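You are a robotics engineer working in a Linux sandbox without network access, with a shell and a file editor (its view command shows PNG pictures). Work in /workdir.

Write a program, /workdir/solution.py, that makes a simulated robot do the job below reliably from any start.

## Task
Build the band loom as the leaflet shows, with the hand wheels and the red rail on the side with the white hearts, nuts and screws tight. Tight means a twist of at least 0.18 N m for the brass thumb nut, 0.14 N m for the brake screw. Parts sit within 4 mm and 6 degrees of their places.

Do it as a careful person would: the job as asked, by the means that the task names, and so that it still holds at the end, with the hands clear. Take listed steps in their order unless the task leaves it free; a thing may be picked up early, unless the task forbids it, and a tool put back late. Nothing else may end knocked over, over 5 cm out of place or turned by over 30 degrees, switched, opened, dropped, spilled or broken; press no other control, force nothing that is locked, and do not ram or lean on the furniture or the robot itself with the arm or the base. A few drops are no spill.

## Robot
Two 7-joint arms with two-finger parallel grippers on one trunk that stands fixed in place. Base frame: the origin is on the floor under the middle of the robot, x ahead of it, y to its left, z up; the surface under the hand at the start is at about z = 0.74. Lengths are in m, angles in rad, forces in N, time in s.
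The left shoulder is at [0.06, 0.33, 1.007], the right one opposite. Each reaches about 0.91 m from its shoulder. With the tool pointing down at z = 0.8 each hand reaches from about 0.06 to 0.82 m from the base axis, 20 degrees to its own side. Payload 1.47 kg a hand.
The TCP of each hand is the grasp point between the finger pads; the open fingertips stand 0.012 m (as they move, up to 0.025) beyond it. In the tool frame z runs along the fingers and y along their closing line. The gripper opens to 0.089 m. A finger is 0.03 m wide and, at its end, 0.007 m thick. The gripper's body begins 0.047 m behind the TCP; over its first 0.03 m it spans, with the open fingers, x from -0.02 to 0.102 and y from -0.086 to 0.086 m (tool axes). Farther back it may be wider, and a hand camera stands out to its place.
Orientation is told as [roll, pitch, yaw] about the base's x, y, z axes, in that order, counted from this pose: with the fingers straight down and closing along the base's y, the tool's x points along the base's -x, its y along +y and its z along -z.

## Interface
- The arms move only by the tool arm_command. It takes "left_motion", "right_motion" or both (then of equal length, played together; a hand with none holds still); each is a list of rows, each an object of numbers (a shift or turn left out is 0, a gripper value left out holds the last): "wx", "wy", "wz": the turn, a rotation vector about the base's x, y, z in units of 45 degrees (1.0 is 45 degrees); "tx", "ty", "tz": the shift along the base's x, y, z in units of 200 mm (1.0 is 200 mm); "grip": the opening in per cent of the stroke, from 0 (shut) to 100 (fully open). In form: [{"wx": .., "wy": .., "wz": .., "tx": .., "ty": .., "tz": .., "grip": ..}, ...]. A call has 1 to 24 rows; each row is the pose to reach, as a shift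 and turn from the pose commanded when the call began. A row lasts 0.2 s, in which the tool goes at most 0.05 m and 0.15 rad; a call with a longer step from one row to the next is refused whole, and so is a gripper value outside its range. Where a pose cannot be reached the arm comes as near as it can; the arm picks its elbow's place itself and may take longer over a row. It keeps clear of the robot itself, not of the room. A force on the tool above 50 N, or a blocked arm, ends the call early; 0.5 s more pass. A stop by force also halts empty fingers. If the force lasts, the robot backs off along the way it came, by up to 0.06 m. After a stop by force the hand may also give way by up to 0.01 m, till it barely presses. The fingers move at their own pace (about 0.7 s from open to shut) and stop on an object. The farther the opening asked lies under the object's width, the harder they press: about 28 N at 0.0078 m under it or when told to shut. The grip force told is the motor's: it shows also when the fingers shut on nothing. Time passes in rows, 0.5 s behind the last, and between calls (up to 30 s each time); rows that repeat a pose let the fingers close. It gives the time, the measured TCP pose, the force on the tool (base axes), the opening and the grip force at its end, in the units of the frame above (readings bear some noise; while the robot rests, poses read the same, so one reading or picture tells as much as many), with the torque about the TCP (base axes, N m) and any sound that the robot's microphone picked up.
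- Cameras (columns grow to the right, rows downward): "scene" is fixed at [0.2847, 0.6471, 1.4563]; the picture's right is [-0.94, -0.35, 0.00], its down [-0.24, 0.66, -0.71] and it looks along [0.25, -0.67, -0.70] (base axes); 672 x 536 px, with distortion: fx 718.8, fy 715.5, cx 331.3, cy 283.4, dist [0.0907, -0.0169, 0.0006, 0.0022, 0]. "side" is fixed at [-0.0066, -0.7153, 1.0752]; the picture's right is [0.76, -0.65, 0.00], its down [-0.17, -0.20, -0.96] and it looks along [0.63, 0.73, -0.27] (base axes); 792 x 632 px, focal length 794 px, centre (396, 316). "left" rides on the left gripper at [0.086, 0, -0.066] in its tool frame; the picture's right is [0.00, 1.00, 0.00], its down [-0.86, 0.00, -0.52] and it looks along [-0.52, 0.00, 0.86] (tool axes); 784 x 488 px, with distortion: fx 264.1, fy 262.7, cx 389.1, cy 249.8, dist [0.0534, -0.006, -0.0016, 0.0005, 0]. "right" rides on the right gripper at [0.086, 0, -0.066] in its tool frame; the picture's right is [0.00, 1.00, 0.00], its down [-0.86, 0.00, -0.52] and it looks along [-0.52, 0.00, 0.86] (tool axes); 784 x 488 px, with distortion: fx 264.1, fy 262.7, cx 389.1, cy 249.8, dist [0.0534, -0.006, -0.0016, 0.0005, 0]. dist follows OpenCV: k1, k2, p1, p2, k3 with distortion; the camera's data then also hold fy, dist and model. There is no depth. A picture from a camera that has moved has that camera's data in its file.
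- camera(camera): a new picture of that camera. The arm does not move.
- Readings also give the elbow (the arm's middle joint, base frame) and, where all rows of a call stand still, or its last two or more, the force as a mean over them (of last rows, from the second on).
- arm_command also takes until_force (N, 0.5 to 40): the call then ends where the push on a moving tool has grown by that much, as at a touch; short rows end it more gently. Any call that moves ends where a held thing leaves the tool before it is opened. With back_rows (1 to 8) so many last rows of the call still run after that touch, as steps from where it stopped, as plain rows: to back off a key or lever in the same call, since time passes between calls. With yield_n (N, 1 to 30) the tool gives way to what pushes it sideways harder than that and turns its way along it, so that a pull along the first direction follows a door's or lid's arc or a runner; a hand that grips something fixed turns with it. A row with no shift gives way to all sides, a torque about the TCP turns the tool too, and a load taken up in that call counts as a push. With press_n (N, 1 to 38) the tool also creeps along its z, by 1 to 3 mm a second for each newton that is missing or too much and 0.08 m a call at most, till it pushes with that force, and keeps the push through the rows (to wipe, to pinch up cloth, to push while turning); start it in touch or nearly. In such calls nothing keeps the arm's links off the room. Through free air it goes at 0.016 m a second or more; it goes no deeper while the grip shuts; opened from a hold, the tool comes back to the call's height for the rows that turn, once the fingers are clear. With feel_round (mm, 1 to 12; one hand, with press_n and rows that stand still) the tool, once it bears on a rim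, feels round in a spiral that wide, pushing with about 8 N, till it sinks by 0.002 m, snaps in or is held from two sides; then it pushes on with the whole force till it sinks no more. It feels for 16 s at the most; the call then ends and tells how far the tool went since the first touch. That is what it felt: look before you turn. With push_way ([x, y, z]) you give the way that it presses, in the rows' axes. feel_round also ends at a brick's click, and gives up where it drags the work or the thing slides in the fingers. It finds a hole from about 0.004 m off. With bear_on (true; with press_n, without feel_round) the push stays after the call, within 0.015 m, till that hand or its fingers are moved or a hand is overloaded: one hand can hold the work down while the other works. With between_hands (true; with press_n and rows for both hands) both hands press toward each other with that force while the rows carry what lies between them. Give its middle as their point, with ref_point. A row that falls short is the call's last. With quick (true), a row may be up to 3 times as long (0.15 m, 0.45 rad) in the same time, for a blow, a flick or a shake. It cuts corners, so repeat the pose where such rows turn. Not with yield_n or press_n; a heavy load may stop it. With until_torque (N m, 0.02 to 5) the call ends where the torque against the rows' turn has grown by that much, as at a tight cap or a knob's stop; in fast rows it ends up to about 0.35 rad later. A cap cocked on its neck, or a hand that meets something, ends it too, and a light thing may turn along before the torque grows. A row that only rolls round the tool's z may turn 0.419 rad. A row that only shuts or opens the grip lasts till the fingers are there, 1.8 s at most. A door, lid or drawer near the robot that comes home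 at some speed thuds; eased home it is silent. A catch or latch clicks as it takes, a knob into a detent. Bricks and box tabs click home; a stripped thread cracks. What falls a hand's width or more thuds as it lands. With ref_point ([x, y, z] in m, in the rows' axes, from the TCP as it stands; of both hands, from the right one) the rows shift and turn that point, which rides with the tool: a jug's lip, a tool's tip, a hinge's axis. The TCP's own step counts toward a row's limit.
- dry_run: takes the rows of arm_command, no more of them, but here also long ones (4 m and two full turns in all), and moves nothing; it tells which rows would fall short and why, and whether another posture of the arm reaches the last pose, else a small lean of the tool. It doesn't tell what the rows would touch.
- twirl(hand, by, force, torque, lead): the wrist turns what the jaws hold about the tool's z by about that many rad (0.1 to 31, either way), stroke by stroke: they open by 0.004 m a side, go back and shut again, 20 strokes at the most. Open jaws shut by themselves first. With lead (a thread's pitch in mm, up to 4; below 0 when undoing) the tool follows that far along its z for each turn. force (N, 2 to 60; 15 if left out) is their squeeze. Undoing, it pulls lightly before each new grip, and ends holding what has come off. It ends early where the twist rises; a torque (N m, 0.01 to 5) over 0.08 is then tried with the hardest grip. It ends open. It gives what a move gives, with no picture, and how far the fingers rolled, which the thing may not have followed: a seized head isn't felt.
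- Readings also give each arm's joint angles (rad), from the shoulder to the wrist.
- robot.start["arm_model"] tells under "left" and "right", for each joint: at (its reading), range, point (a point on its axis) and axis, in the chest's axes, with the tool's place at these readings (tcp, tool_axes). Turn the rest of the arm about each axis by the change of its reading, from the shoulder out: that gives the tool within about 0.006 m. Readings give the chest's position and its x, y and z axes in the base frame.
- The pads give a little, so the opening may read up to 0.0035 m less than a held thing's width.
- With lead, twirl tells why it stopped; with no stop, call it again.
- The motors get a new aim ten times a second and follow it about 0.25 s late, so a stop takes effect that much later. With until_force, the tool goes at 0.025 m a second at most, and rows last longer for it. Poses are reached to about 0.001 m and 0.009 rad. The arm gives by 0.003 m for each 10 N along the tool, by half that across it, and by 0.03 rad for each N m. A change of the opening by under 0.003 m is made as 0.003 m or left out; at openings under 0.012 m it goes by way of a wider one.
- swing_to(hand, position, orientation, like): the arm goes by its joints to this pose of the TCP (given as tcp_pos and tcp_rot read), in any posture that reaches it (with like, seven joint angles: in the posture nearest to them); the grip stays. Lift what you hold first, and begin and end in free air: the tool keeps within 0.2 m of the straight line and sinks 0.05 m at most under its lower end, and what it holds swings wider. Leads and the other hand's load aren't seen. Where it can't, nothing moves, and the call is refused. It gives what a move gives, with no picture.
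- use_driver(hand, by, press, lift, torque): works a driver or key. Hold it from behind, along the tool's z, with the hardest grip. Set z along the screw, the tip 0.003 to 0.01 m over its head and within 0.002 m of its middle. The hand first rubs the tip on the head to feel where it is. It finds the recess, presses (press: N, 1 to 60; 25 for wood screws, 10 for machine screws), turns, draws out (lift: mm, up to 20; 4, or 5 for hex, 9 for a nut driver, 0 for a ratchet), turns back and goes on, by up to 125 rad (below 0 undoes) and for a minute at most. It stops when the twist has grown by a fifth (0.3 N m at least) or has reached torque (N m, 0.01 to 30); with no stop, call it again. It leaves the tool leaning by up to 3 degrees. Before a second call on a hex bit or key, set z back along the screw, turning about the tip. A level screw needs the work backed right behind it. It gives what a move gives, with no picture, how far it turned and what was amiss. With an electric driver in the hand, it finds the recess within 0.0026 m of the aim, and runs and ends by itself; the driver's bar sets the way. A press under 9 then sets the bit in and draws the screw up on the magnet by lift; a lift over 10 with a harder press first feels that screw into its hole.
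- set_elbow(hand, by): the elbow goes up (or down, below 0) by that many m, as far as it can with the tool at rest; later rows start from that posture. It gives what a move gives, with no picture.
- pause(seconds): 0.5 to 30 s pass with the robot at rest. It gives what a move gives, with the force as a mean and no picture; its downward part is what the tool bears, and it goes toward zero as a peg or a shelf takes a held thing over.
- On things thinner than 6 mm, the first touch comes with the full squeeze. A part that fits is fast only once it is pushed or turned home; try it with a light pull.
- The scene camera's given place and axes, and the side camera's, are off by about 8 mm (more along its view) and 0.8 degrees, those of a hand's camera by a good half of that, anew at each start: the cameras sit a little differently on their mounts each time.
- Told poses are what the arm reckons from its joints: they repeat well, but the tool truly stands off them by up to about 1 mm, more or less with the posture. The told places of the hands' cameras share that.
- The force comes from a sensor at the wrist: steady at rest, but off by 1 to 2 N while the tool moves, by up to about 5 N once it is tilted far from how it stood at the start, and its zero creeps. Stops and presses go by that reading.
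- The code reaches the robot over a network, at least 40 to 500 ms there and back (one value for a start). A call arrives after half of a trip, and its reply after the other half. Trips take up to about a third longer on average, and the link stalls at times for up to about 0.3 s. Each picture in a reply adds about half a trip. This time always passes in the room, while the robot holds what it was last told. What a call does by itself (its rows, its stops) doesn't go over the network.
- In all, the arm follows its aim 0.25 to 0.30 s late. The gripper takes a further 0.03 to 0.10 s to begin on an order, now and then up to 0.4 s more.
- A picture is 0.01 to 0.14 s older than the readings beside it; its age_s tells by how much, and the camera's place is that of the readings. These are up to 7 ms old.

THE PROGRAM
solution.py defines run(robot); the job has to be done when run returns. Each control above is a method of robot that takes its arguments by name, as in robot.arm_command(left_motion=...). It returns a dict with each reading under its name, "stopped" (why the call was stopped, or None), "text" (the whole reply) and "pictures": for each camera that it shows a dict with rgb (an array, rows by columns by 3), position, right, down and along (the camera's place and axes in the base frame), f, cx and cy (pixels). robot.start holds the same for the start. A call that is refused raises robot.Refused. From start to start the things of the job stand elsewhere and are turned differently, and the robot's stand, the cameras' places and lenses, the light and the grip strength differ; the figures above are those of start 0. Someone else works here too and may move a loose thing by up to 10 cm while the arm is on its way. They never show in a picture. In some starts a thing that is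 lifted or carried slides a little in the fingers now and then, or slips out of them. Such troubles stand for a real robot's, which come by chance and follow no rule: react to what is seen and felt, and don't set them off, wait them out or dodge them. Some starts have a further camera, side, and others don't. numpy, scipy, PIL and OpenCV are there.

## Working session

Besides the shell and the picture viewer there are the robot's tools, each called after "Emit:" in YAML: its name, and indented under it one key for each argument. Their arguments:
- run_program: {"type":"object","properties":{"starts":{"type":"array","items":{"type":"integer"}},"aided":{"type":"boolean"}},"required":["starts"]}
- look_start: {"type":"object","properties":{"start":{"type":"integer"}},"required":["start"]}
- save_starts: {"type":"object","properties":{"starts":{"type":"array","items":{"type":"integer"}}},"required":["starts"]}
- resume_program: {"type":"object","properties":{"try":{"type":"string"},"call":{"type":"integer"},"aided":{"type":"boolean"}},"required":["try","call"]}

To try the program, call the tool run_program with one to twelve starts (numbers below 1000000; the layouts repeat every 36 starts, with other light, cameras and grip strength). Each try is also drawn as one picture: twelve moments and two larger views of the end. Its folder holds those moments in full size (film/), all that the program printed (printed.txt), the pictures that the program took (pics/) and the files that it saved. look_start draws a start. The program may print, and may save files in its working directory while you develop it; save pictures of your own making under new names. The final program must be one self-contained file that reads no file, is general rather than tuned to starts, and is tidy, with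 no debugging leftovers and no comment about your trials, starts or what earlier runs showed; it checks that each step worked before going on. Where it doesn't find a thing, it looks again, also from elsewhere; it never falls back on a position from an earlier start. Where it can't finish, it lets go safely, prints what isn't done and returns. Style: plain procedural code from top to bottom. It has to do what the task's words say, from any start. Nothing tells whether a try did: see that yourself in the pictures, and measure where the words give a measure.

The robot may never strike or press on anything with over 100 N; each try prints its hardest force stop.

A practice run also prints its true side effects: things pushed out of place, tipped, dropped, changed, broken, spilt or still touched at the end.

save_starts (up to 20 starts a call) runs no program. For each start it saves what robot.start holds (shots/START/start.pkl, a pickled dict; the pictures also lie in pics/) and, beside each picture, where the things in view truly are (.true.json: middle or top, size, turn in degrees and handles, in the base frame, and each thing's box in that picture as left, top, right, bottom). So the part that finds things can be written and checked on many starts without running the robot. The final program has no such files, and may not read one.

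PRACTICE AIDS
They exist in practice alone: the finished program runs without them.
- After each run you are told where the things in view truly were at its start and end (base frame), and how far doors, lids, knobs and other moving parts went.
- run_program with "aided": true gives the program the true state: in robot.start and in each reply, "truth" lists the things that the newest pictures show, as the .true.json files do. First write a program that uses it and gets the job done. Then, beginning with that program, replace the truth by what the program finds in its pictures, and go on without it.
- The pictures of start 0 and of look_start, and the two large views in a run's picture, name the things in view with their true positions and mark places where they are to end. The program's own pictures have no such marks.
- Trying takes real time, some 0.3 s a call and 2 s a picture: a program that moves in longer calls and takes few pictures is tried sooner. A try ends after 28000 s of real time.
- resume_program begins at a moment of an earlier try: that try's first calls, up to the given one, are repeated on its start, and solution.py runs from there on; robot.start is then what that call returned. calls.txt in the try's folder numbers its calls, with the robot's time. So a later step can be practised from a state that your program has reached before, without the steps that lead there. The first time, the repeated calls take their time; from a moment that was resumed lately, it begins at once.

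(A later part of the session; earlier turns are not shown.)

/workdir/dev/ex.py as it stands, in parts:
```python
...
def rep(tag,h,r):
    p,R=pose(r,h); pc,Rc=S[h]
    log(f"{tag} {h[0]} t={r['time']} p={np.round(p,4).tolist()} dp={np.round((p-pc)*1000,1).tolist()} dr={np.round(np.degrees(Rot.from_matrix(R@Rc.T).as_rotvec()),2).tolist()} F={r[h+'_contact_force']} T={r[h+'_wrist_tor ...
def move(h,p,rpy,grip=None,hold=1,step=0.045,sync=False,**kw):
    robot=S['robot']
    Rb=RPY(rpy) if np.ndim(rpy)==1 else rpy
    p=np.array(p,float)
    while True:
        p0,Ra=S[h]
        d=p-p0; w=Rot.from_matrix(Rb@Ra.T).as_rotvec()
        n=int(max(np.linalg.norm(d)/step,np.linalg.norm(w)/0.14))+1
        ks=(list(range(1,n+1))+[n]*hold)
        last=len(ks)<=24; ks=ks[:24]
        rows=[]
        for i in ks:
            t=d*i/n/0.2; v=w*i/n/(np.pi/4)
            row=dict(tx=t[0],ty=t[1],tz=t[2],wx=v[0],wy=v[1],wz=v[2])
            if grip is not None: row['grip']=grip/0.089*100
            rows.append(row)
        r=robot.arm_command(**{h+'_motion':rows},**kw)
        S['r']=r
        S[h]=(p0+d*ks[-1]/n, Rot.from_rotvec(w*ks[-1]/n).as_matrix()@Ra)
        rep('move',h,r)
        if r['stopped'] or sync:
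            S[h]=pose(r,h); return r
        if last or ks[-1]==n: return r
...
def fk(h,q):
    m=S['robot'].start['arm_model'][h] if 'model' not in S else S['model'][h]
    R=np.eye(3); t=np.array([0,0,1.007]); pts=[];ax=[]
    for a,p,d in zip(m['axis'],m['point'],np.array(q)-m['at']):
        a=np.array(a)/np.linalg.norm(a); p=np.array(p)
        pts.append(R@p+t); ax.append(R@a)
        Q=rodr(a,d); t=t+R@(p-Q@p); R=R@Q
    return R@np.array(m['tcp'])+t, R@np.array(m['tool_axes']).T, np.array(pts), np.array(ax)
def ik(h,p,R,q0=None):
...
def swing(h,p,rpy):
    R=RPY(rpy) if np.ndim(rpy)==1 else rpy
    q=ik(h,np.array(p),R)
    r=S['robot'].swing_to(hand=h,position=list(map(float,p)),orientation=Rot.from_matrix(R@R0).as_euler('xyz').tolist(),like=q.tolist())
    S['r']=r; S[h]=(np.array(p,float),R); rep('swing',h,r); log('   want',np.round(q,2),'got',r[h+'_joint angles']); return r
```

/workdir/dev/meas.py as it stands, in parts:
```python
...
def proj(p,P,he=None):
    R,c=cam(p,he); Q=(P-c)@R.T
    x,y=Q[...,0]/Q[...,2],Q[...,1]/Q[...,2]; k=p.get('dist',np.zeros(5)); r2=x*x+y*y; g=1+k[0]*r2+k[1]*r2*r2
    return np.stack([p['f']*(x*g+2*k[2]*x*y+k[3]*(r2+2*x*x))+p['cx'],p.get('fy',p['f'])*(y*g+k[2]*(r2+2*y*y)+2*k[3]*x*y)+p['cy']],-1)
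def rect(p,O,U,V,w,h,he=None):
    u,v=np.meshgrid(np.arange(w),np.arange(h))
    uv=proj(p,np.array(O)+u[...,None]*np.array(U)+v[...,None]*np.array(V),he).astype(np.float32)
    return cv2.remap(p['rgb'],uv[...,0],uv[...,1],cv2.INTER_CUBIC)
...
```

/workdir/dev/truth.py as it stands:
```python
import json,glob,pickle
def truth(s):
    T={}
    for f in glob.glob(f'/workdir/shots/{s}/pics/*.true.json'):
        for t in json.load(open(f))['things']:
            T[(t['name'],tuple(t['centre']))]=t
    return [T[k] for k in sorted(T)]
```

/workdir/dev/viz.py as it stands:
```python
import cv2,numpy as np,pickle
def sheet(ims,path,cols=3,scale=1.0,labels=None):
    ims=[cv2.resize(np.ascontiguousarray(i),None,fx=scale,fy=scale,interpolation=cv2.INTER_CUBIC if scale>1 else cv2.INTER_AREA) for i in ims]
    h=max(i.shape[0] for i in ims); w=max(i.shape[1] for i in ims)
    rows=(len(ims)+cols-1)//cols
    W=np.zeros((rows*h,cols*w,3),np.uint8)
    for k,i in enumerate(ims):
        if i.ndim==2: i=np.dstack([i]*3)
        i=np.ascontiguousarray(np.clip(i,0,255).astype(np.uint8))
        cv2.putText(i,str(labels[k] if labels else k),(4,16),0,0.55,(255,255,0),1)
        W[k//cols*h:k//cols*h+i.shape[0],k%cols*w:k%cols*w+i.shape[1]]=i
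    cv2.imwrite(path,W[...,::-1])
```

View /workdir/pics/a.png

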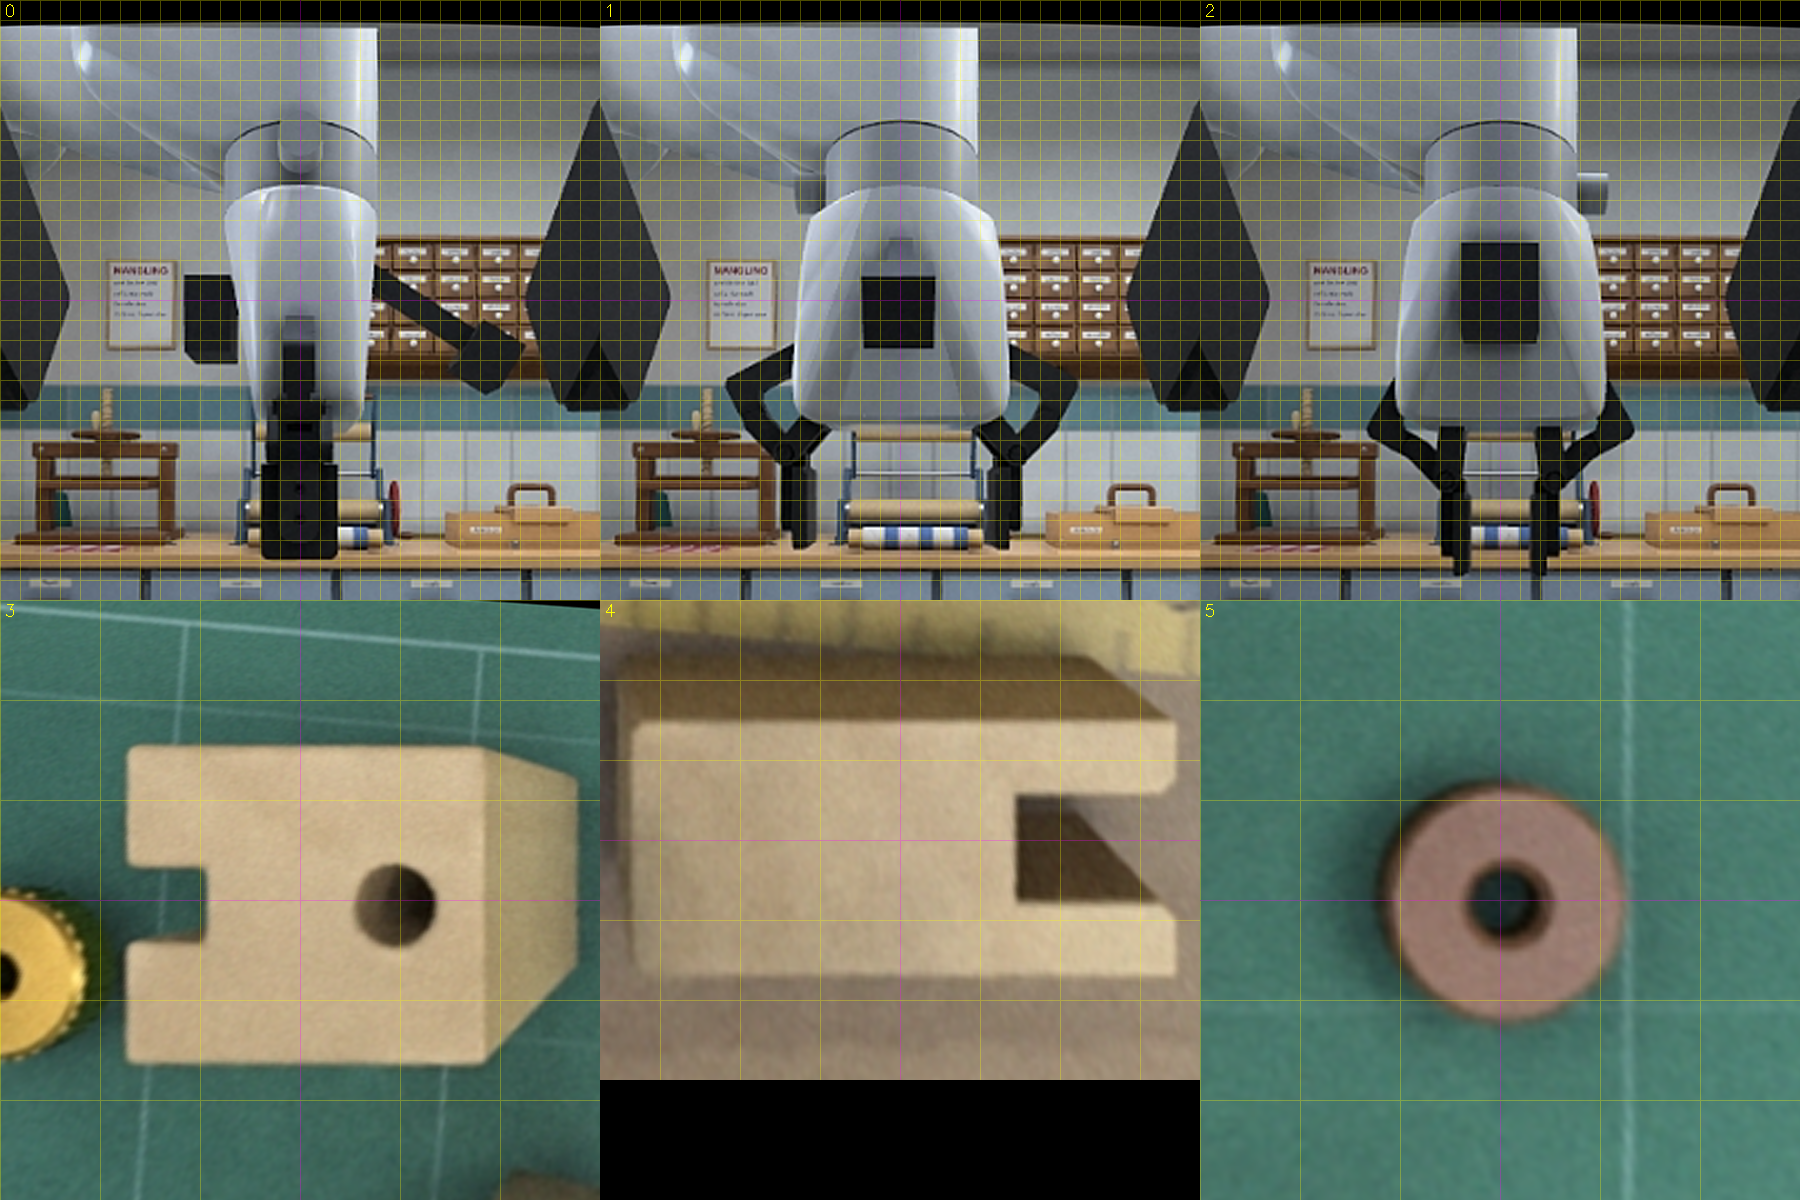

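```bash
cd /workdir/dev && python3 - <<'E'
import pickle,numpy as np,os
from scipy.spatial.transform import Rotation as Rot
R0=np.diag([-1.,1.,-1.])
seen=set()
for s in sorted(map(int,os.listdir('../shots')))[::3]:
    st=pickle.load(open(f'../shots/{s}/start.pkl','rb'))
    out=[]
    for h in('left','right'):
        p=st['pictures'][h]; R=Rot.from_euler('xyz',st[h+'_tcp_rot']).as_matrix()@R0
        out+=[np.round(R.T@(p['position']-st[h+'_tcp_pos']),3).tolist(),np.round(R.T@p['along'],2).tolist(),p['rgb'].shape[:2],p['f'],p.get('model'),np.round(p.get('dist',[0])[:2],2).tolist()]
    print(s,*out[:6],'|',*out[9:],np.round(st['left_joint angles'][:3],1),np.round(st['right_joint angles'][:3],1))
E
```

```text
0 [0.086, -0.0, -0.066] [-0.52, 0.0, 0.86] (488, 784) 264.1 radial [0.05, -0.01] | 264.1 radial [0.05, -0.01] [ 0.5 -0.1  0. ] [ 1.7 -0.7 -1. ]
3 [0.087, 0.0, -0.066] [-0.52, -0.0, 0.86] (488, 784) 264.1 radial [0.05, -0.01] | 264.1 radial [0.05, -0.01] [ 1.7 -0.4 -1.2] [ 1.3 -0.6 -0.8]
6 [0.087, 0.0, -0.066] [-0.52, -0.0, 0.86] (488, 784) 264.1 radial [0.05, -0.01] | 264.1 radial [0.05, -0.01] [ 1.4 -0.7 -0.8] [ 0.7 -0.1 -0.2]
9 [0.086, -0.001, -0.066] [-0.52, 0.0, 0.86] (488, 784) 264.1 radial [0.05, -0.01] | 264.1 radial [0.05, -0.01] [ 0.7 -0.1 -0.2] [ 1.4 -0.5 -0.8]
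12 [0.087, -0.001, -0.066] [-0.52, 0.0, 0.86] (488, 784) 264.1 radial [0.05, -0.01] | 264.1 radial [0.05, -0.01] [ 1.2 -0.4 -0.8] [ 1.  -0.5 -0.4]
15 [0.087, 0.001, -0.066] [-0.52, 0.0, 0.86] (488, 784) 264.1 radial [0.05, -0.01] | 264.1 radial [0.05, -0.01] [ 1.3 -0.4 -0.9] [ 1.4 -0.6 -0.8]
18 [0.086, -0.001, -0.066] [-0.52, 0.0, 0.86] (488, 784) 264.1 radial [0.05, -0.01] | 264.1 radial [0.05, -0.01] [ 0.7 -0.3 -0.3] [ 1.5 -0.3 -0.9]
21 [0.086, -0.0, -0.066] [-0.52, 0.0, 0.86] (488, 784) 264.1 radial [0.05, -0.01] | 264.1 radial [0.05, -0.01] [ 1.1 -0.5 -0.4] [ 1.  -0.5 -0.4]
24 [0.087, -0.0, -0.066] [-0.52, -0.0, 0.86] (488, 784) 264.1 radial [0.05, -0.01] | 264.1 radial [0.05, -0.01] [ 1.6 -0.5 -1.2] [ 1.4 -0.4 -0.9]
27 [0.087, 0.001, -0.066] [-0.52, 0.0, 0.86] (488, 784) 264.1 radial [0.05, -0.01] | 264.1 radial [0.05, -0.01] [ 1.4 -0.7 -0.8] [ 0.6 -0.1 -0.1]
30 [0.087, -0.0, -0.066] [-0.52, 0.0, 0.86] (488, 784) 264.1 radial [0.05, -0.01] | 264.1 radial [0.05, -0.01] [ 0.6 -0.4 -0.3] [ 1.5 -0.3 -0.9]
33 [0.087, -0.001, -0.066] [-0.52, 0.0, 0.86] (488, 784) 264.1 radial [0.05, -0.01] | 264.1 radial [0.05, -0.01] [ 0.7 -0.2 -0.2] [ 1.5 -0.5 -0.9]
36 [0.087, -0.0, -0.066] [-0.52, 0.0, 0.86] (488, 784) 264.1 radial [0.05, -0.01] | 264.1 radial [0.05, -0.01] [0.3 0.1 0.3] [ 1.8 -0.8 -1.2]
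73 [0.086, -0.001, -0.066] [-0.52, -0.0, 0.86] (488, 784) 264.1 radial [0.05, -0.01] | 264.1 radial [0.05, -0.01] [ 0.5 -0.1  0. ] [ 1.4 -0.6 -0.8]
```

```bash
cd /workdir/dev && python3 - <<'E'
import pickle,numpy as np
from scipy.spatial.transform import Rotation as Rot
np.set_printoptions(precision=2,suppress=True,linewidth=150)
R0=np.diag([-1.,1.,-1.])
S=pickle.load(open('../runs/005_start0/shots.pkl','rb'))
for p in S[:16]:
    st=p['reading'];h='right'
    R=Rot.from_euler('xyz',st[h+'_tcp_rot']).as_matrix()@R0
    Rc=np.array([p['right'],p['down'],p['along']])
    m=np.array([0.5185,0,0.855]); m/=np.linalg.norm(m)
    M=np.array([[0,1,0],[-m[2],0,-m[0]],[-m[0],0,m[2]]])
    Rt=Rc.T@M
    print(R.T@(p['position']-st[h+'_tcp_pos'])*1000,R.T@p['along']*1000, 'tcp by cam',(p['position']-Rt@[0.0863,0,-0.066])*1000,'read',np.array(st[h+'_tcp_pos'])*1000)
E
```

```text
[ 86.33   0.03 -65.93] [-516.91   -0.19  856.07] tcp by cam [499.73 -19.66 950.16] read [499.8 -19.5 950.4]
[ 86.02   0.11 -65.72] [-517.76   -1.16  855.52] tcp by cam [499.94 -59.74 949.99] read [499.9 -59.8 950.4]
[ 86.33  -0.21 -66.04] [-515.38   -0.37  856.96] tcp by cam [500.7  -20.15 949.62] read [500.3 -20.2 949.9]
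[ 86.36  -0.39 -65.46] [-515.73   -0.84  856.74] tcp by cam [500.18 -20.   949.67] read [499.9 -20.5 950.5]
[ 86.16  -0.74 -65.6 ] [-517.13    0.59  855.87] tcp by cam [500.2  -19.52 949.4 ] read [500.  -20.2 949.9]
[ 86.96  -0.44 -65.8 ] [-515.92    2.29  856.6 ] tcp by cam [500.07 -19.27 949.54] read [499.7 -20.1 950. ]
[ 86.93  -0.22 -65.73] [-516.91    1.2   856.07] tcp by cam [499.67 -19.34 949.86] read [499.8 -20.1 950.3]
[ 86.97  -0.01 -65.71] [-518.51    0.95  855.1 ] tcp by cam [499.88  30.54 950.32] read [499.8  29.8 950.3]
[ 86.73  -0.21 -66.03] [-517.52    1.06  855.67] tcp by cam [459.87  89.81 849.63] read [460.   89.3 849.7]
[ 86.83  -0.11 -65.63] [-517.42    0.96  855.77] tcp by cam [459.46  90.22 949.61] read [459.5  89.6 950.1]
[ 87.13  -0.41 -65.77] [-517.99    0.87  855.32] tcp by cam [ 499.65 -269.62  949.52] read [ 500.  -270.5  949.8]
[ 86.93  -0.28 -65.83] [-517.71    1.38  855.47] tcp by cam [ 499.91 -269.1   859.66] read [ 500.1 -269.8  859.9]
[ 86.37  -0.74 -65.57] [-516.69    1.23  856.24] tcp by cam [ 500.51 -269.6   859.28] read [ 500.3 -270.2  859.9]
[ 86.53   0.15 -65.49] [-517.04    0.29  855.92] tcp by cam [ 500.15 -380.16  899.84] read [ 499.8 -380.   900.5]
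[ 86.2    0.24 -65.8 ] [-516.81   -1.88  856.1 ] tcp by cam [ 559.69 -380.03  899.63] read [ 559.8 -380.   900. ]
[ 86.1    0.36 -65.49] [-517.22   -1.81  855.91] tcp by cam [ 559.91 -399.73  899.05] read [ 560.1 -400.1  899.6]
```

```bash
cd /workdir/dev && cat > c1.py <<'E'
from meas import *
from truth import truth
import os,colorsys
np.set_printoptions(precision=0,suppress=True,linewidth=170)
D={}
def hsv(c):
    h,s,v=colorsys.rgb_to_hsv(*c); return [h*360,s*100,v]
REF=[]
for s in sorted(map(int,os.listdir('../shots'))):
    st=pickle.load(open(f'../shots/{s}/start.pkl','rb')); T=truth(s)
    wb=[t for t in T if t['name']=='warp beam'][0]; B=np.array(wb['centre'])+[-0.002,0.225,0]
    for h in('left','right'):
        p=st['pictures'][h]; im=cv2.GaussianBlur(p['rgb'],(0,0),0.8).astype(float)
        def col(P):
            uv=proj(p,np.atleast_2d(P)).round().astype(int); ok=(uv[:,0]>20)&(uv[:,0]<764)&(uv[:,1]>5)&(uv[:,1]<290)
            return np.median(im[uv[ok,1],uv[ok,0]],0) if ok.any() else None
        g=np.array([[a,b,0] for a in np.linspace(-.03,.03,5) for b in np.linspace(-.13,.13,9)])
        base=col(B+g); mat=col(B+g*[0.3,3,0]+[-0.115,0,-0.022]); tab=col(B+g*[0.3,3,0]+[0.175,0,-0.03])
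        if base is None or mat is None: continue
        REF.append(np.r_[base,mat])
        gain=np.sqrt(np.array([85,115,160.])/base*np.array([78,130,100.])/mat)
        for n,c in(('base',base),('mat',mat),('table',tab)):
            if c is not None: D.setdefault(n,[]).append(hsv(c)+hsv(c*gain))
        for t in T:
            c=np.array(t['centre']); n=t['name']
            if 'wash' in n or 'nut' in n: c=c+np.array([[.008*np.cos(a),.008*np.sin(a),.004] for a in range(6)])
            if 'rail' in n: a=np.radians(t['yaw']); c=c+np.array([[k*np.cos(a),k*np.sin(a),.008] for k in (-.06,.04,.08)])
            if 'post' in n: n='post mat' if t['foot_top_z'][0]>0.745 else 'post table'
            c=col(c)
            if c is not None: D.setdefault(n,[]).append(hsv(c)+hsv(c*gain))
print(np.percentile(REF,[5,50,95],axis=0))
for n,v in D.items():
    v=np.array(v); v[:,[0,3]]=(v[:,[0,3]]+60)%360-60; q=np.percentile(v,[3,20,50,80,97],axis=0).T
    print(f'{n:15s}',len(v),'H',q[0],'S',q[1],'| H',q[3],'S',q[4],'V',q[5])
E
python3 c1.py
```

```text
[[ 85. 113. 149.  69. 100.  81.]
 [101. 134. 174.  88. 125. 102.]
 [120. 155. 203. 103. 149. 120.]]
base            78 H [210. 211. 213. 214. 216.] S [32. 38. 42. 45. 48.] | H [208. 209. 211. 212. 213.] S [44. 45. 46. 48. 53.] V [157. 162. 165. 170. 178.]
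mat             78 H [109. 136. 145. 150. 163.] S [21. 28. 33. 35. 38.] | H [141. 148. 151. 152. 154.] S [29. 35. 37. 38. 39.] V [110. 115. 118. 121. 126.]
brake rail      76 H [-1.  3.  5.  6.  7.] S [47. 51. 54. 57. 62.] | H [3. 4. 5. 5. 8.] S [43. 47. 50. 53. 56.] V [157. 163. 171. 179. 190.]
brass thumb nut 101 H [38. 42. 47. 54. 69.] S [22. 42. 56. 62. 69.] | H [44. 47. 55. 67. 88.] S [23. 39. 52. 59. 65.] V [ 80. 112. 138. 174. 208.]
cloth beam      66 H [36. 40. 45. 51. 60.] S [ 8. 15. 19. 23. 28.] | H [ 52.  60.  70.  88. 112.] S [ 9. 12. 14. 16. 18.] V [121. 177. 199. 217. 233.]
post mat        131 H [35. 39. 41. 44. 50.] S [32. 38. 41. 45. 51.] | H [41. 46. 49. 53. 68.] S [29. 34. 38. 40. 45.] V [ 86. 105. 118. 150. 197.]
warp beam       71 H [ -2. 210. 221. 223. 239.] S [ 1.  5. 19. 45. 50.] | H [ -1. 196. 212. 218. 219.] S [ 3.  9. 25. 46. 56.] V [128. 152. 174. 206. 251.]
wooden washer   115 H [ 25.  27.  36.  83. 123.] S [21. 26. 37. 48. 59.] | H [ 28.  32.  47.  99. 138.] S [20. 25. 33. 45. 53.] V [ 68.  97. 111. 133. 150.]
table           17 H [ 31.  35.  37.  80. 133.] S [19. 23. 33. 37. 43.] | H [ 38.  41.  44.  98. 138.] S [17. 21. 31. 34. 36.] V [107. 124. 130. 144. 156.]
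brake screw     44 H [ 30.  42. 136. 166. 222.] S [ 3.  7. 18. 30. 47.] | H [ 33. 122. 156. 170. 202.] S [ 6. 11. 20. 34. 43.] V [ 36.  54.  75. 100. 144.]
plain rail      25 H [180. 209. 212. 213. 215.] S [24. 38. 41. 46. 49.] | H [189. 207. 210. 211. 212.] S [31. 42. 45. 48. 50.] V [113. 142. 160. 170. 173.]
rigid heddle    33 H [28. 29. 30. 31. 33.] S [45. 58. 62. 65. 69.] | H [30. 32. 33. 35. 40.] S [48. 55. 60. 63. 66.] V [ 97. 106. 119. 130. 142.]
post table      4 H [35. 35. 36. 38. 40.] S [35. 39. 45. 50. 54.] | H [37. 38. 40. 42. 44.] S [35. 36. 42. 49. 50.] V [100. 108. 133. 169. 190.]
```

```bash
cd /workdir/dev && cat > m6.py <<'E'
from meas import *
from truth import truth
ims=[]
for s in (0,4,9,13,16,21):
    st=pickle.load(open(f'../shots/{s}/start.pkl','rb')); T=truth(s)
    wb=[t for t in T if t['name']=='warp beam'][0]; B=np.array(wb['centre'])+[-0.002,0.225,-0.03]
    p=st['pictures']['scene']
    im=rect(p,B+[0.5,0.55,0],[0,-0.0017,0],[-0.0017,0,0],650,470)
    for k in range(-5,6):
        cv2.line(im,(int(323.5+k*58.8),0),(int(323.5+k*58.8),470),(255,255,0) if k else (255,0,255),1); cv2.line(im,(0,int(294+k*58.8)),(650,int(294+k*58.8)),(255,255,0) if k else (255,0,255),1)
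    ims.append(im)
sheet(ims,'../pics/a.png',3)
E
python3 m6.py
```

```text
(no output)
```

View /workdir/pics/a.png

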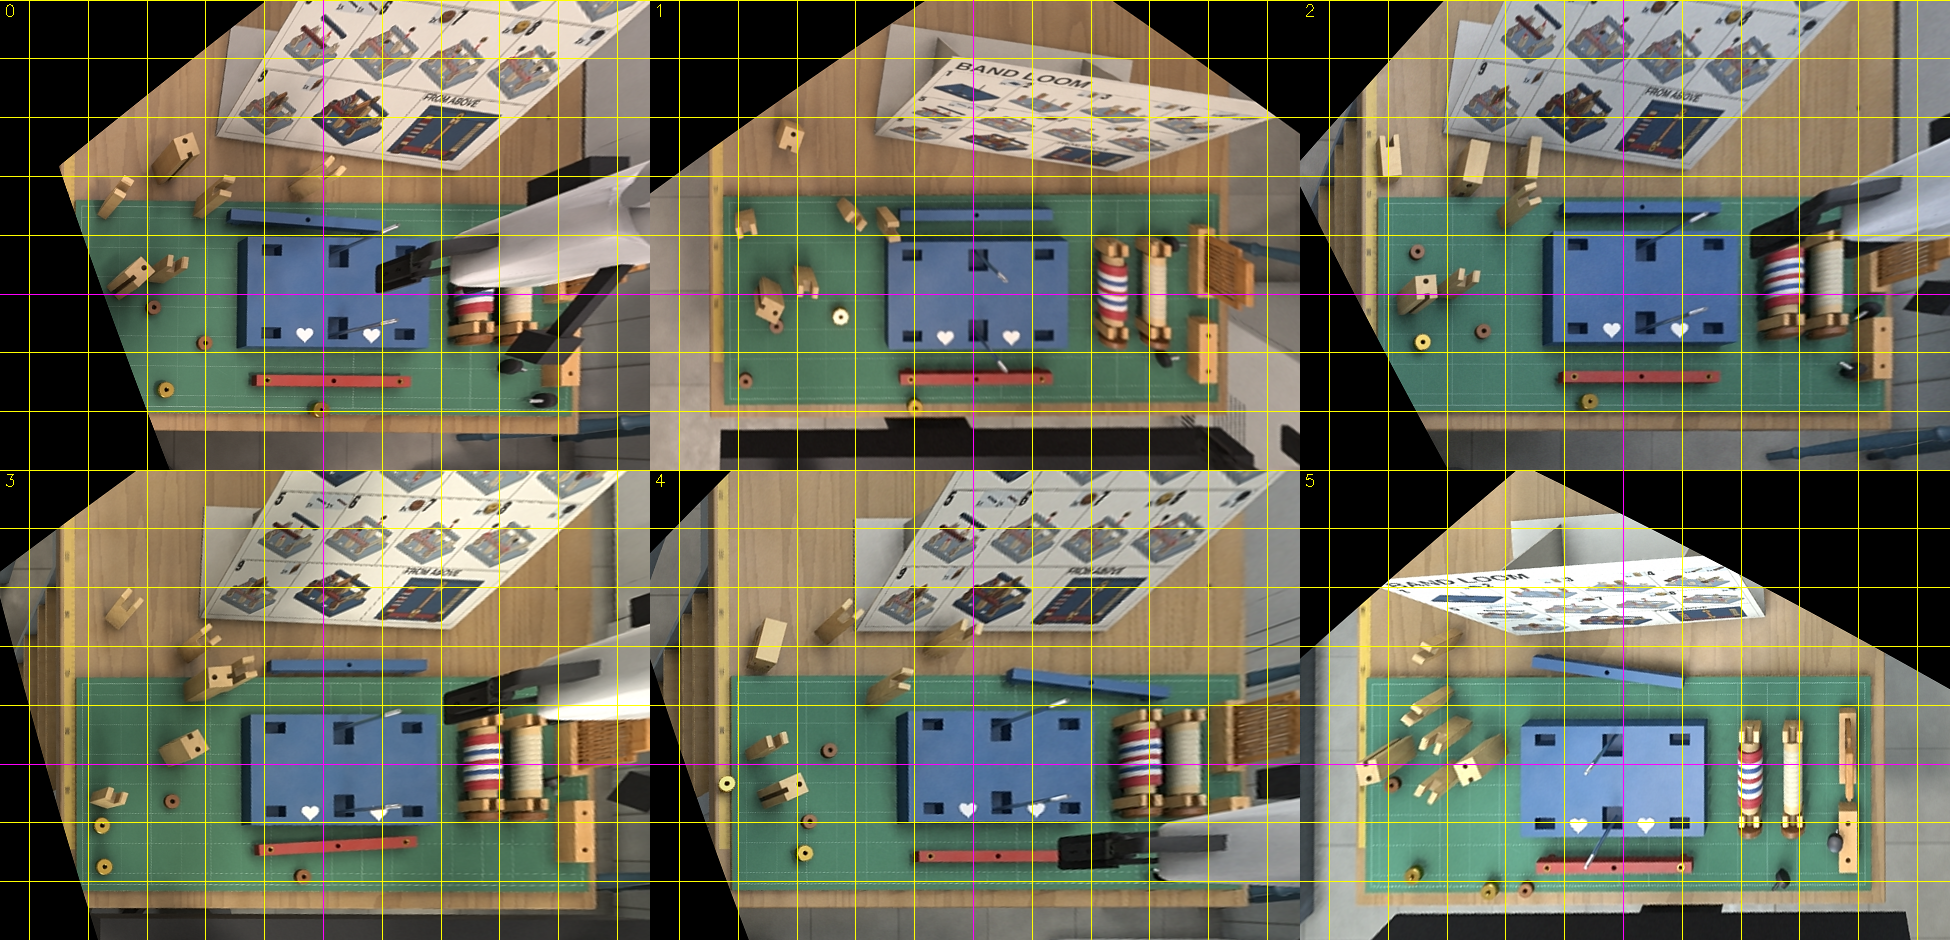

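```bash
mkdir -p /workdir/src && cd /workdir/src && cat > a_head.py <<'E'
"""Builds the band loom of the leaflet with two arms and their hand cameras.

Every thing is a small solid model.  The models are found in the pictures by their colours and edges,
and the same models serve to plan grips and paths that touch nothing.  Poses are 4 x 4 matrices.
"""
import itertools

import cv2
import numpy as np
from scipy.spatial.transform import Rotation

MM = 0.001
X, Y, Z = np.eye(3)
HANDS = ("left", "right")
TABLE_Z, MAT_Z, BASE_Z = 0.740, 0.748, 0.770
FULL_GAP = 0.089
TOOL_AT_ZERO = np.diag([-1.0, 1.0, -1.0])
CAMERA_AT = np.array([0.0865, 0.0, -0.0657])
CAMERA_AXES = np.array([[0.0, -0.8559, -0.5171], [1.0, 0.0, 0.0], [0.0, -0.5171, 0.8559]])

# Solids in mm: boxes (x0, x1, y0, y1, z0, z1) and drums along z (radius, z0, z1, x, y).
# Marks on their faces: holes (radius, z, x, y) and pits (x0, x1, y0, y1, z).
RAIL_BOXES = [(-128, 128, -9, 9, -3, 9), (-116, -104, -9, 9, -9, -3), (104, 116, -9, 9, -9, -3)]
BEAM_DRUMS = [(19.5, -86.5, -80.5, 0, 0), (6, -80.5, 76.5, 0, 0), (15, -59.5, 55.5, 0, 0)]
SHAPES = {
    "base": dict(
        colour="blue", boxes=[(-90, 90, -150, 150, -22, 0)], drums=[(3, 0, 90, -68, 0), (3, 0, 90, 68, 0)],
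        pits=[(x - 9.4, x + 9.4, y - 16.4, y + 16.4, 0) for x in (-68, 68) for y in (-110, 110)]
        + [(x - 18.4, x + 18.4, -16.4, 16.4, 0) for x in (-59, 59)]),
    "mat": dict(colour="green", boxes=[(-180, 180, -425, 425, -8, 0)]),
    "leaflet": dict(colour="white", boxes=[(-1, 1, -210, 210, -148, 148)]),
    "cradle": dict(colour="wood", boxes=[(x - 9, x + 9, *rest) for x in (-68, 68) for rest in (
        (-16, 16, -18, -2), (-16, -6.6, -2, 18), (6.6, 16, -2, 18))]),
    "heddle stand": dict(colour="wood", boxes=[(-14, 14, -58, 58, -9, 9)]),
    "screw block": dict(colour="wood", boxes=[(-46, 46, -14, 14, -12, 12)],
                        holes=[(3.7, 12, -28, 0), (3.7, 12, 28, 0)]),
    "notched post": dict(colour="wood", boxes=[(-16, 16, -9, 9, -34, 14), (-16, -6.6, -9, 9, 14, 34),
                                               (6.6, 16, -9, 9, 14, 34)]),
    "grooved post": dict(colour="wood", boxes=[(-16, 16, -10, 18, -34, 34), (-16, -3.7, -18, -10, -34, 34),
                                               (3.7, 16, -18, -10, -34, 34)],
                         holes=[(4, -34, 0, 9), (4, 34, 0, 9)]),
    "warp beam": dict(colour="striped", drums=BEAM_DRUMS + [(19.5, -47, 43, 0, 0)]),
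    "cloth beam": dict(colour="cream", drums=BEAM_DRUMS + [(16, -47, 43, 0, 0)]),
    "red rail": dict(colour="red", boxes=RAIL_BOXES, holes=[(3.8, 9, 0, 0), (3.8, -3, 0, 0)]),
    "blue rail": dict(colour="blue", boxes=RAIL_BOXES, holes=[(3.8, 9, 0, 0), (3.8, -3, 0, 0)]),
    "washer": dict(colour="brown", drums=[(12, -4, 4, 0, 0)], holes=[(4, -4, 0, 0), (4, 4, 0, 0)]),
    "nut": dict(colour="brass", drums=[(13, -7, 7, 0, 0)], holes=[(3.5, -7, 0, 0), (3.5, 7, 0, 0)]),
    "screw": dict(colour="black", drums=[(13, 6, 16, 0, 0), (2.8, -16, 6, 0, 0)]),
    "heddle": dict(colour="orange", boxes=[(-3, 3, -48, 48, -45, 32), (-6, 6, -32, 32, 28, 45)]),
}

S = {}


class Trouble(Exception):
    """A step did not go as planned."""


# ---------------------------------------------------------------- poses

def turn(axis, degrees):
    """Rotation matrices about an axis, for one angle or many."""
    return Rotation.from_rotvec(np.radians(degrees)[..., None] * np.asarray(axis, float)).as_matrix()


def rotvec(R):
    return Rotation.from_matrix(R).as_rotvec()


def pose(p=(0, 0, 0), R=np.eye(3)):
    p, R = np.asarray(p, float), np.asarray(R, float)
    T = np.zeros(np.broadcast_shapes(p.shape[:-1], R.shape[:-2]) + (4, 4))
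    T[..., :3, :3], T[..., :3, 3], T[..., 3, 3] = R, p, 1
    return T


def inverse(T):
    R = np.swapaxes(T[..., :3, :3], -1, -2)
    return pose(-np.einsum("...ij,...j->...i", R, T[..., :3, 3]), R)


def shifted(T, shift):
    return pose(T[..., :3, 3] + shift, T[..., :3, :3])


def nudged(T, step):
    """The pose shifted by step[:3] and turned about its own origin by step[3:], in base axes."""
    return pose(T[:3, 3] + step[:3], Rotation.from_rotvec(step[3:]).as_matrix() @ T[:3, :3])


def step_between(A, B):
    return np.r_[B[:3, 3] - A[:3, 3], rotvec(B[:3, :3] @ A[:3, :3].T)]


def apply(T, points):
    return np.asarray(points) @ T[:3, :3].T + T[:3, 3]


def length(v):
    return np.linalg.norm(v, axis=-1)


def unit(v):
    return v / np.maximum(length(v), 1e-9)[..., None]


def sphere_points(n):
    k = np.arange(n) + 0.5
    z, a = 1 - 2 * k / n, k * np.pi * (3 - 5 ** 0.5)
    return np.c_[np.sqrt(1 - z * z) * np.cos(a), np.sqrt(1 - z * z) * np.sin(a), z]

E
cat > b_model.py <<'E'

# ---------------------------------------------------------------- solid models

def inside(model, points):
    """Which points lie in the model's solids."""
    p = points[:, None]
    hit = ((p > model["boxes"][:, 0]) & (p < model["boxes"][:, 1])).all(2).any(1)
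    r, z0, z1, x, y = model["drums"].T
    return hit | ((np.hypot(p[..., 0] - x, p[..., 1] - y) < r) & (p[..., 2] > z0) & (p[..., 2] < z1)).any(1)


def blocked(model, points, eye, margin):
    """Which sight lines from the points to the eye pass through the model, grown by the margin."""
    p, d = points[:, None], (eye - points)[:, None] + 1e-9
    a, b = (model["boxes"][:, 0] - margin - p) / d, (model["boxes"][:, 1] + margin - p) / d
    hit = (np.maximum(np.minimum(a, b).max(2), 0) < np.minimum(np.maximum(a, b).min(2), 1)).any(1)
    if len(model["drums"]):
        r, z0, z1, x, y = model["drums"].T
        px, py, flat = p[..., 0] - x, p[..., 1] - y, d[..., 0] ** 2 + d[..., 1] ** 2
        middle = -(px * d[..., 0] + py * d[..., 1]) / flat
        half = np.sqrt(np.maximum(middle ** 2 - (px * px + py * py - (r + margin) ** 2) / flat, 0))
        a, b = (z0 - margin - p[..., 2]) / d[..., 2], (z1 + margin - p[..., 2]) / d[..., 2]
        enter = np.maximum(np.maximum(np.minimum(a, b), middle - half), 0)
        hit |= (enter < np.minimum(np.minimum(np.maximum(a, b), middle + half), 1)).any(1)
    return hit


def line_samples(a, b, spacing):
    """Rows of point and tangent along a line."""
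    n = max(int(round(length(b - a) / spacing)), 1)
    return np.c_[a + (b - a) * (np.arange(n)[:, None] + 0.5) / n, np.tile(unit(b - a), (n, 1))]


def ring_samples(r, z, x, y, spacing):
    n = max(int(2 * np.pi * r / spacing), 10)
    a = np.arange(n) * 2 * np.pi / n
    return np.c_[x + r * np.cos(a), y + r * np.sin(a), np.full(n, z), -np.sin(a), np.cos(a), np.zeros(n)]


def solid(boxes=(), drums=()):
    """Boxes and drums in mm as a model, with a box round each drum for the clearance tests."""
    boxes = np.array(boxes, float).reshape(-1, 3, 2).transpose(0, 2, 1) * MM
    drums = np.array(drums, float).reshape(-1, 5) * MM
    hulls = np.array(list(boxes) + [[[x - r, y - r, z0], [x + r, y + r, z1]] for r, z0, z1, x, y in drums])
    return dict(boxes=boxes, drums=drums, hulls=hulls)


def make_model(shape):
    """The solids of a shape, points on its edges and points in its body."""
    model = solid(shape.get("boxes", ()), shape.get("drums", ()))
    low, high = model["hulls"][:, 0].min(0), model["hulls"][:, 1].max(0)
    size = length(high - low)
    spacing = np.clip(size / 22, 2.5 * MM, 7 * MM)
    edges = [ring_samples(r, z, x, y, spacing) for r, z0, z1, x, y in model["drums"] for z in (z0, z1)]
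    for box in model["boxes"]:
        for axis, i, j in itertools.product(range(3), (0, 1), (0, 1)):
            ends = np.tile(box[np.roll([0, i, j], axis), range(3)], (2, 1))
            ends[:, axis] = box[:, axis]
            edges.append(line_samples(*ends, spacing))
    edges = np.vstack(edges)
    level = np.abs(edges[:, 5:]) < 0.5
    u = np.where(level, Z, X)
    v = np.cross(edges[:, 3:], u)
    filled = sum(inside(model, edges[:, :3] + 0.2 * MM * (a * u + b * v)) for a in (-1, 1) for b in (-1, 1))
    edges = [edges[filled % 2 == 1]]
    edges += [ring_samples(*np.array(hole) * MM, spacing) for hole in shape.get("holes", ())]
    for x0, x1, y0, y1, z in shape.get("pits", ()):
        corners = np.array([(x0, y0, z), (x1, y0, z), (x1, y1, z), (x0, y1, z)]) * MM
        edges += [line_samples(corners[k - 1], corners[k], 4 * MM) for k in range(4)]
    body = low + (high - low) * np.random.default_rng(0).uniform(0.06, 0.94, (600, 3))
    return dict(model, edges=np.vstack(edges), body=body[inside(model, body)][:60], size=size, spacing=spacing,
                colour=shape["colour"])


def visible_edges(model, eye):
    """The edge and outline points that show from an eye given in the model's frame."""
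    edges = [model["edges"]]
    for r, z0, z1, x, y in model["drums"]:
        away = np.hypot(eye[0] - x, eye[1] - y)
        if away > 1.5 * r:
            for a in np.arctan2(eye[1] - y, eye[0] - x) + np.array([-1, 1]) * np.arccos(r / away):
                foot = np.array([x + r * np.cos(a), y + r * np.sin(a), z0])
                edges.append(line_samples(foot, foot + Z * (z1 - z0), model["spacing"]))
    edges = np.vstack(edges)
    return edges[~blocked(model, edges[:, :3], eye, -0.1 * MM)]


def outline_table(model):
    """For each of many viewing directions, 40 of the edge points that show."""
    if "table" not in model:
        rows = [visible_edges(model, 0.4 * way) for way in S["ways"]]
        model["table"] = np.array([e[np.linspace(0, len(e) - 1, 40).astype(int)] for e in rows], np.float32)
    return model["table"]


def lowest(model, R):
    """How far the model reaches below its origin, for one orientation or many."""
    up = R[..., 2, :][..., None, :]
    middle, half = model["boxes"].mean(1), np.diff(model["boxes"], axis=1)[:, 0] / 2
    r, z0, z1, x, y = model["drums"].T
    boxes = (np.abs(up) * half - up * middle).sum(-1)
    drums = (r * np.hypot(up[..., 0], up[..., 1]) - np.minimum(up[..., 2] * z0, up[..., 2] * z1)
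             - up[..., 0] * x - up[..., 1] * y)
    return np.concatenate([boxes, drums], -1).max(-1)


def tip_reach(gap):
    """How far the fingertips stand beyond the TCP at an opening."""
    return np.sqrt(0.055 ** 2 - (0.0355 - (FULL_GAP - gap) / 2) ** 2) - 0.030


def hand_model(gap):
    """Fingers, links, body, camera and wrist in the tool frame; the first four boxes are the fingers."""
    g, e = gap / 2 / MM, tip_reach(gap) / MM
    side = [(15, g, g + 7, e - 12, e), (16, g, g + 16, e - 42, e - 9), (15, g, g + 28, e - 60, e - 40),
            (13, 20, g + 52, -90, e - 56)]
    boxes = [(-x, x, *sorted((s * y0, s * y1)), z0, z1) for x, y0, y1, z0, z1 in side for s in (-1, 1)]
    return solid(boxes + [(-31, 31, -55, 55, -160, -47), (68, 112, -16, 16, -100, -52), (30, 80, -8, 8, -130, -80),
                          (-58, -30, -17, 17, -123, -77), (-45, 45, -50, 50, -300, -150)])


def placed_boxes(model, T):
    """Frames and half sizes of a model's boxes at one pose or many."""
    frames = T[..., None, :, :] @ pose(model["hulls"].mean(1))
    return frames, np.broadcast_to(np.diff(model["hulls"], axis=1)[:, 0] / 2, frames.shape[:-2] + (3,))


def gaps(boxes, others, far=0.03):
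    """The free distance from each of the boxes to the nearest of the others, up to far."""
    frames, halves = boxes[0].reshape(-1, 4, 4), boxes[1].reshape(-1, 3)
    result = np.full(len(frames), far)
    for frame, half in zip(*others):
        t = (frames[:, :3, 3] - frame[:3, 3]) @ frame[:3, :3]
        near = np.flatnonzero(length(np.maximum(np.abs(t) - half, 0)) - length(halves) < far)
        if not len(near):
            continue
        axes = np.swapaxes(frames[near, :3, :3], 1, 2) @ frame[:3, :3]
        crossed = np.cross(axes[:, :, None], np.eye(3)).reshape(-1, 9, 3)
        ways = np.concatenate([axes, np.broadcast_to(np.eye(3), axes.shape), crossed], 1)
        apart = (np.abs(ways @ t[near, :, None]) - np.abs(ways @ np.swapaxes(axes, 1, 2)) @ halves[near, :, None]
                 )[..., 0] - np.abs(ways) @ half
        apart = np.where(length(ways) > 0.05, apart / np.maximum(length(ways), 0.05), -1)
        result[near] = np.minimum(result[near], apart.max(1))
    return result.reshape(boxes[0].shape[:-2])

E
cat > c_arm.py <<'E'

# ---------------------------------------------------------------- the arms

def arm_poses(hand, joints):
    """Tool poses, joint places and joint axes for rows of joint angles."""
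    arm = S["arms"][hand]
    R, t = np.tile(np.eye(3), (len(joints), 1, 1)), np.tile(S["chest"], (len(joints), 1))
    places, axes = [], []
    for axis, point, angle in zip(unit(np.array(arm["axis"])), np.array(arm["point"]), (joints - arm["at"]).T):
        places.append(R @ point + t)
        axes.append(R @ axis)
        K = np.cross(np.eye(3), axis)
        R = R @ (np.eye(3) + np.sin(angle)[:, None, None] * K + (1 - np.cos(angle))[:, None, None] * K @ K)
        t = places[-1] - R @ point
    return pose(R @ arm["tcp"] + t, R @ np.array(arm["tool_axes"]).T), np.stack(places, 1), np.stack(axes, 1)


def shoulder(hand):
    return S["chest"] + S["arms"][hand]["point"][0]


def solve_arm(hand, T):
    """Elbow-up joint angles that come nearest to each tool pose, and by how much they miss it."""
    sense = np.sign(S["arms"][hand]["axis"][0][2])
    wrist = T[:, :3, 3] - 0.15 * T[:, :3, 2] - shoulder(hand)
    bearing = np.arctan2(wrist[:, 1], wrist[:, 0])
    joints = np.tile([0, 0.2, 0, 1.8, 0, 1.2, 0], (len(T), 1))
    joints[:, 0] = sense * bearing
    joints[:, 6] = sense * (bearing - np.arctan2(-T[:, 0, 1], T[:, 1, 1]) + np.pi)
    low, high = np.array([[-2.8, -1.2, 0, 0.68, -1.9, 0.25, -9], [2.8, 1.6, 0, 3.0, 1.9, 2.8, 9]])
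    for _ in range(14):
        now, places, axes = arm_poses(hand, joints)
        error = np.c_[T[:, :3, 3] - now[:, :3, 3], 0.3 * rotvec(T[:, :3, :3] @ np.swapaxes(now[:, :3, :3], 1, 2))]
        J = np.concatenate([np.cross(axes, now[:, None, :3, 3] - places), 0.3 * axes], 2)
        pull = (J @ error[..., None])[..., 0]
        J[((joints <= low) & (pull <= 0)) | ((joints >= high) & (pull >= 0))] = 0
        step = (J @ np.linalg.solve(np.swapaxes(J, 1, 2) @ J + 2e-4 * np.eye(6), error[..., None]))[..., 0]
        joints = np.clip(joints + step / np.maximum(np.abs(step).max(1, keepdims=True) / 0.5, 1), low, high)
    joints[:, 6] = (joints[:, 6] + np.pi) % (2 * np.pi) - np.pi
    return joints, length(error)


def in_reach(hand, T):
    """Joint angles for tool poses, and which of them are reached with room to spare at the wrist."""
    joints, miss = solve_arm(hand, T)
    return joints, (miss < 1 * MM) & (np.abs(joints[:, 6]) < 2.75)


def forearm_boxes(hand, joints):
    places = arm_poses(hand, joints)[1]
    along = places[:, 4] - places[:, 3]
    side = unit(np.cross(Z, along) + 1e-6)
    frames = pose(places[:, 3] + along / 2, np.stack([unit(along), side, np.cross(unit(along), side)], 2))
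    return frames, np.c_[length(along) / 2 + 0.06, np.tile([0.085, 0.065], (len(joints), 1))]


def obstacles(without=()):
    """The boxes of all known things and of the robot's columns."""
    parts = [placed_boxes(S["models"][t["kind"]], t["pose"]) for t in S["things"]
             if t["kind"] != "mat" and t["pose"] is not None and not any(t is w for w in without)]
    parts += [placed_boxes(solid([(-75, 75, -75, 75, -270, 70)]), pose(shoulder(hand))) for hand in HANDS]
    return np.concatenate([p[0] for p in parts]), np.concatenate([p[1] for p in parts])


def floors():
    parts = [placed_boxes(solid([(-2000, 2000, -2000, 2000, -200, 0)]), pose(TABLE_Z * Z))]
    parts += [placed_boxes(S["models"]["mat"], t["pose"]) for t in every("mat")]
    return np.concatenate([p[0] for p in parts]), np.concatenate([p[1] for p in parts])


def hand_room(T, gap, around):
    """The least free room of the hand at tool poses; the fingers may come closer to things than its body."""
    boxes = placed_boxes(hand_model(gap), T)
    spare = np.where(np.arange(boxes[0].shape[-3]) < 4, 0, 3 * MM)
    to_floor = gaps(boxes, floors()) - 2 * spare
    return np.minimum(gaps(boxes, around) - spare, np.where(to_floor > 1 * MM, 1, to_floor - 1 * MM)).min(-1)


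def every(kind):
    return [t for t in S["things"] if t["kind"] == kind and t["pose"] is not None]


def tool_pose(hand):
    reading = S["reading"]
    return pose(reading[hand + "_tcp_pos"], Rotation.from_euler("xyz", reading[hand + "_tcp_rot"]).as_matrix()
                @ TOOL_AT_ZERO)


def finger_gap(hand):
    return S["reading"][hand + "_finger_gap"]


def command(control, **arguments):
    """Calls one of the robot's controls and keeps its readings."""
    reply = getattr(S["robot"], control)(**arguments)
    if "left_tcp_pos" in reply:
        S["reading"] = reply
    return reply


def rows_from(start, poses):
    steps = [step_between(start, T) / np.repeat([0.2, np.pi / 4], 3) for T in poses]
    return [dict(zip(("tx", "ty", "tz", "wx", "wy", "wz"), map(float, step))) for step in steps]


def move(hand, goals, gap=None, pace=1.0, rest=0, **options):
    """Moves in straight lines through the goals; tells why the move was stopped, if it was."""
    path, last = [], S["aim"][hand]
    for goal in np.reshape(goals, (-1, 4, 4)):
        step = step_between(last, goal)
        n = int(max(length(step[:3]) / 0.048, length(step[3:]) / 0.145) / pace) + 1
        path += [nudged(last, step * (k + 1) / n) for k in range(n)]
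        last = goal
    path += [last] * rest
    for first in range(0, len(path), 20):
        rows = rows_from(S["aim"][hand], path[first:first + 20])
        if gap is not None:
            rows = [dict(row, grip=float(np.clip(100 * gap / FULL_GAP, 0, 100))) for row in rows]
        stopped = command("arm_command", **{hand + "_motion": rows}, **options)["stopped"]
        S["aim"][hand] = path[first:first + 20][-1]
        miss = step_between(S["aim"][hand], tool_pose(hand))
        if stopped or length(miss[:3]) > 4 * MM or length(miss[3:]) > 0.03:
            S["aim"][hand] = tool_pose(hand)
            return stopped or "fell short"
    return None


def grip(hand, gap):
    move(hand, S["aim"][hand], gap=gap)


def natural_joints(hand):
    """The arm's joint angles with the elbow up, at the pose it has."""
    joints = solve_arm(hand, S["aim"][hand][None])[0][0]
    joints[6] += 2 * np.pi * np.round((S["reading"][hand + "_joint angles"][6] - joints[6]) / (2 * np.pi))
    return joints


def swing(hand, T):
    """Goes to a pose in free air and takes up the elbow-up posture there."""
    command("swing_to", hand=hand, position=T[:3, 3].tolist(), like=solve_arm(hand, T[None])[0][0].tolist(),
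            orientation=Rotation.from_matrix(T[:3, :3] @ TOOL_AT_ZERO).as_euler("xyz").tolist())
    S["aim"][hand] = T


def free_path(hand, goal, gap):
    """The lowest free path to the goal: up, across by the joints, and down."""
    start, held = S["aim"][hand], S["held"][hand]
    around = obstacles()
    first, last = natural_joints(hand), solve_arm(hand, goal[None])[0][0]
    best = (-1, None)
    for height in (0, 0.82, 0.85, 0.88, 0.91, 0.94, 0.97, 1.01, 1.06, 1.12):
        raised = np.array([shifted(T, Z * max(height - T[2, 3], 0)) for T in (start, goal)])
        knots = [first, *solve_arm(hand, raised)[0], last]
        knots[1][6] += 2 * np.pi * np.round((first[6] - knots[1][6]) / (2 * np.pi))
        knots[2][6] += 2 * np.pi * np.round((last[6] - knots[2][6]) / (2 * np.pi))
        legs = [a + (b - a) * np.linspace(0, 1, int(np.abs(b - a).max() / 0.025) + 2)[1:, None]
                for a, b in zip(knots, knots[1:])]
        joints = np.vstack(legs)
        path = arm_poses(hand, joints)[0]
        room = np.minimum(hand_room(path, gap, around), gaps(forearm_boxes(hand, joints), around))
        room = np.minimum(room, gaps(placed_boxes(hand_model(gap), path), floors()).min(1))
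        if held:
            boxes = placed_boxes(S["models"][held["kind"]], path @ held["in_hand"])
            room = np.minimum(room, np.minimum(gaps(boxes, around), gaps(boxes, floors())).min(1))
        from_ends = np.minimum(length(path[:, :2, 3] - start[:2, 3]), length(path[:, :2, 3] - goal[:2, 3]))
        need = np.clip(min(room[0], room[-1]) - 2 * MM + from_ends / 3, -1, 0.018)
        if (room - need).min() > best[0]:
            best = ((room - need).min(), path)
        if best[0] >= 0:
            break
    if best[0] < -8 * MM:
        raise Trouble("no free path")
    kept = [start]
    for T, following in zip(best[1], best[1][1:]):
        step = step_between(kept[-1], following)
        bend = unit(T[:3, 3] - kept[-1][:3, 3]) @ unit(following[:3, 3] - T[:3, 3])
        if length(step[:3]) > 0.047 or length(step[3:]) > 0.14 or (bend < 0.8 and length(step[:3]) > 0.015):
            kept.append(T)
    return np.array(kept[1:] + [goal])


def park_pose(hand):
    side = np.sign(shoulder(hand)[1])
    return pose((0.33, side * 0.52, 1.06), turn(Z, 180 + side * 35) @ TOOL_AT_ZERO)


def travel(hand, goal, gap=None, rest=1):
    """Takes the hand to a pose through free air, with the other hand out of the way."""
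    for other in HANDS:
        if other != hand and length(S["aim"][other][:3, 3] - park_pose(other)[:3, 3]) > 0.02:
            cross(other, park_pose(other), None, 0)
    cross(hand, goal, gap, rest)


def cross(hand, goal, gap, rest):
    for _ in range(2):
        if abs(S["reading"][hand + "_joint angles"][2]) > 0.45:
            command("set_elbow", hand=hand, by=0.1)
        path = free_path(hand, goal, max(finger_gap(hand), gap or 0))
        stopped = move(hand, path, gap=gap, rest=rest)
        if stopped != "fell short":
            break
    if stopped:
        raise Trouble(f"the {hand} hand was stopped on its way: {stopped}")

E
```

```text
(no output)
```

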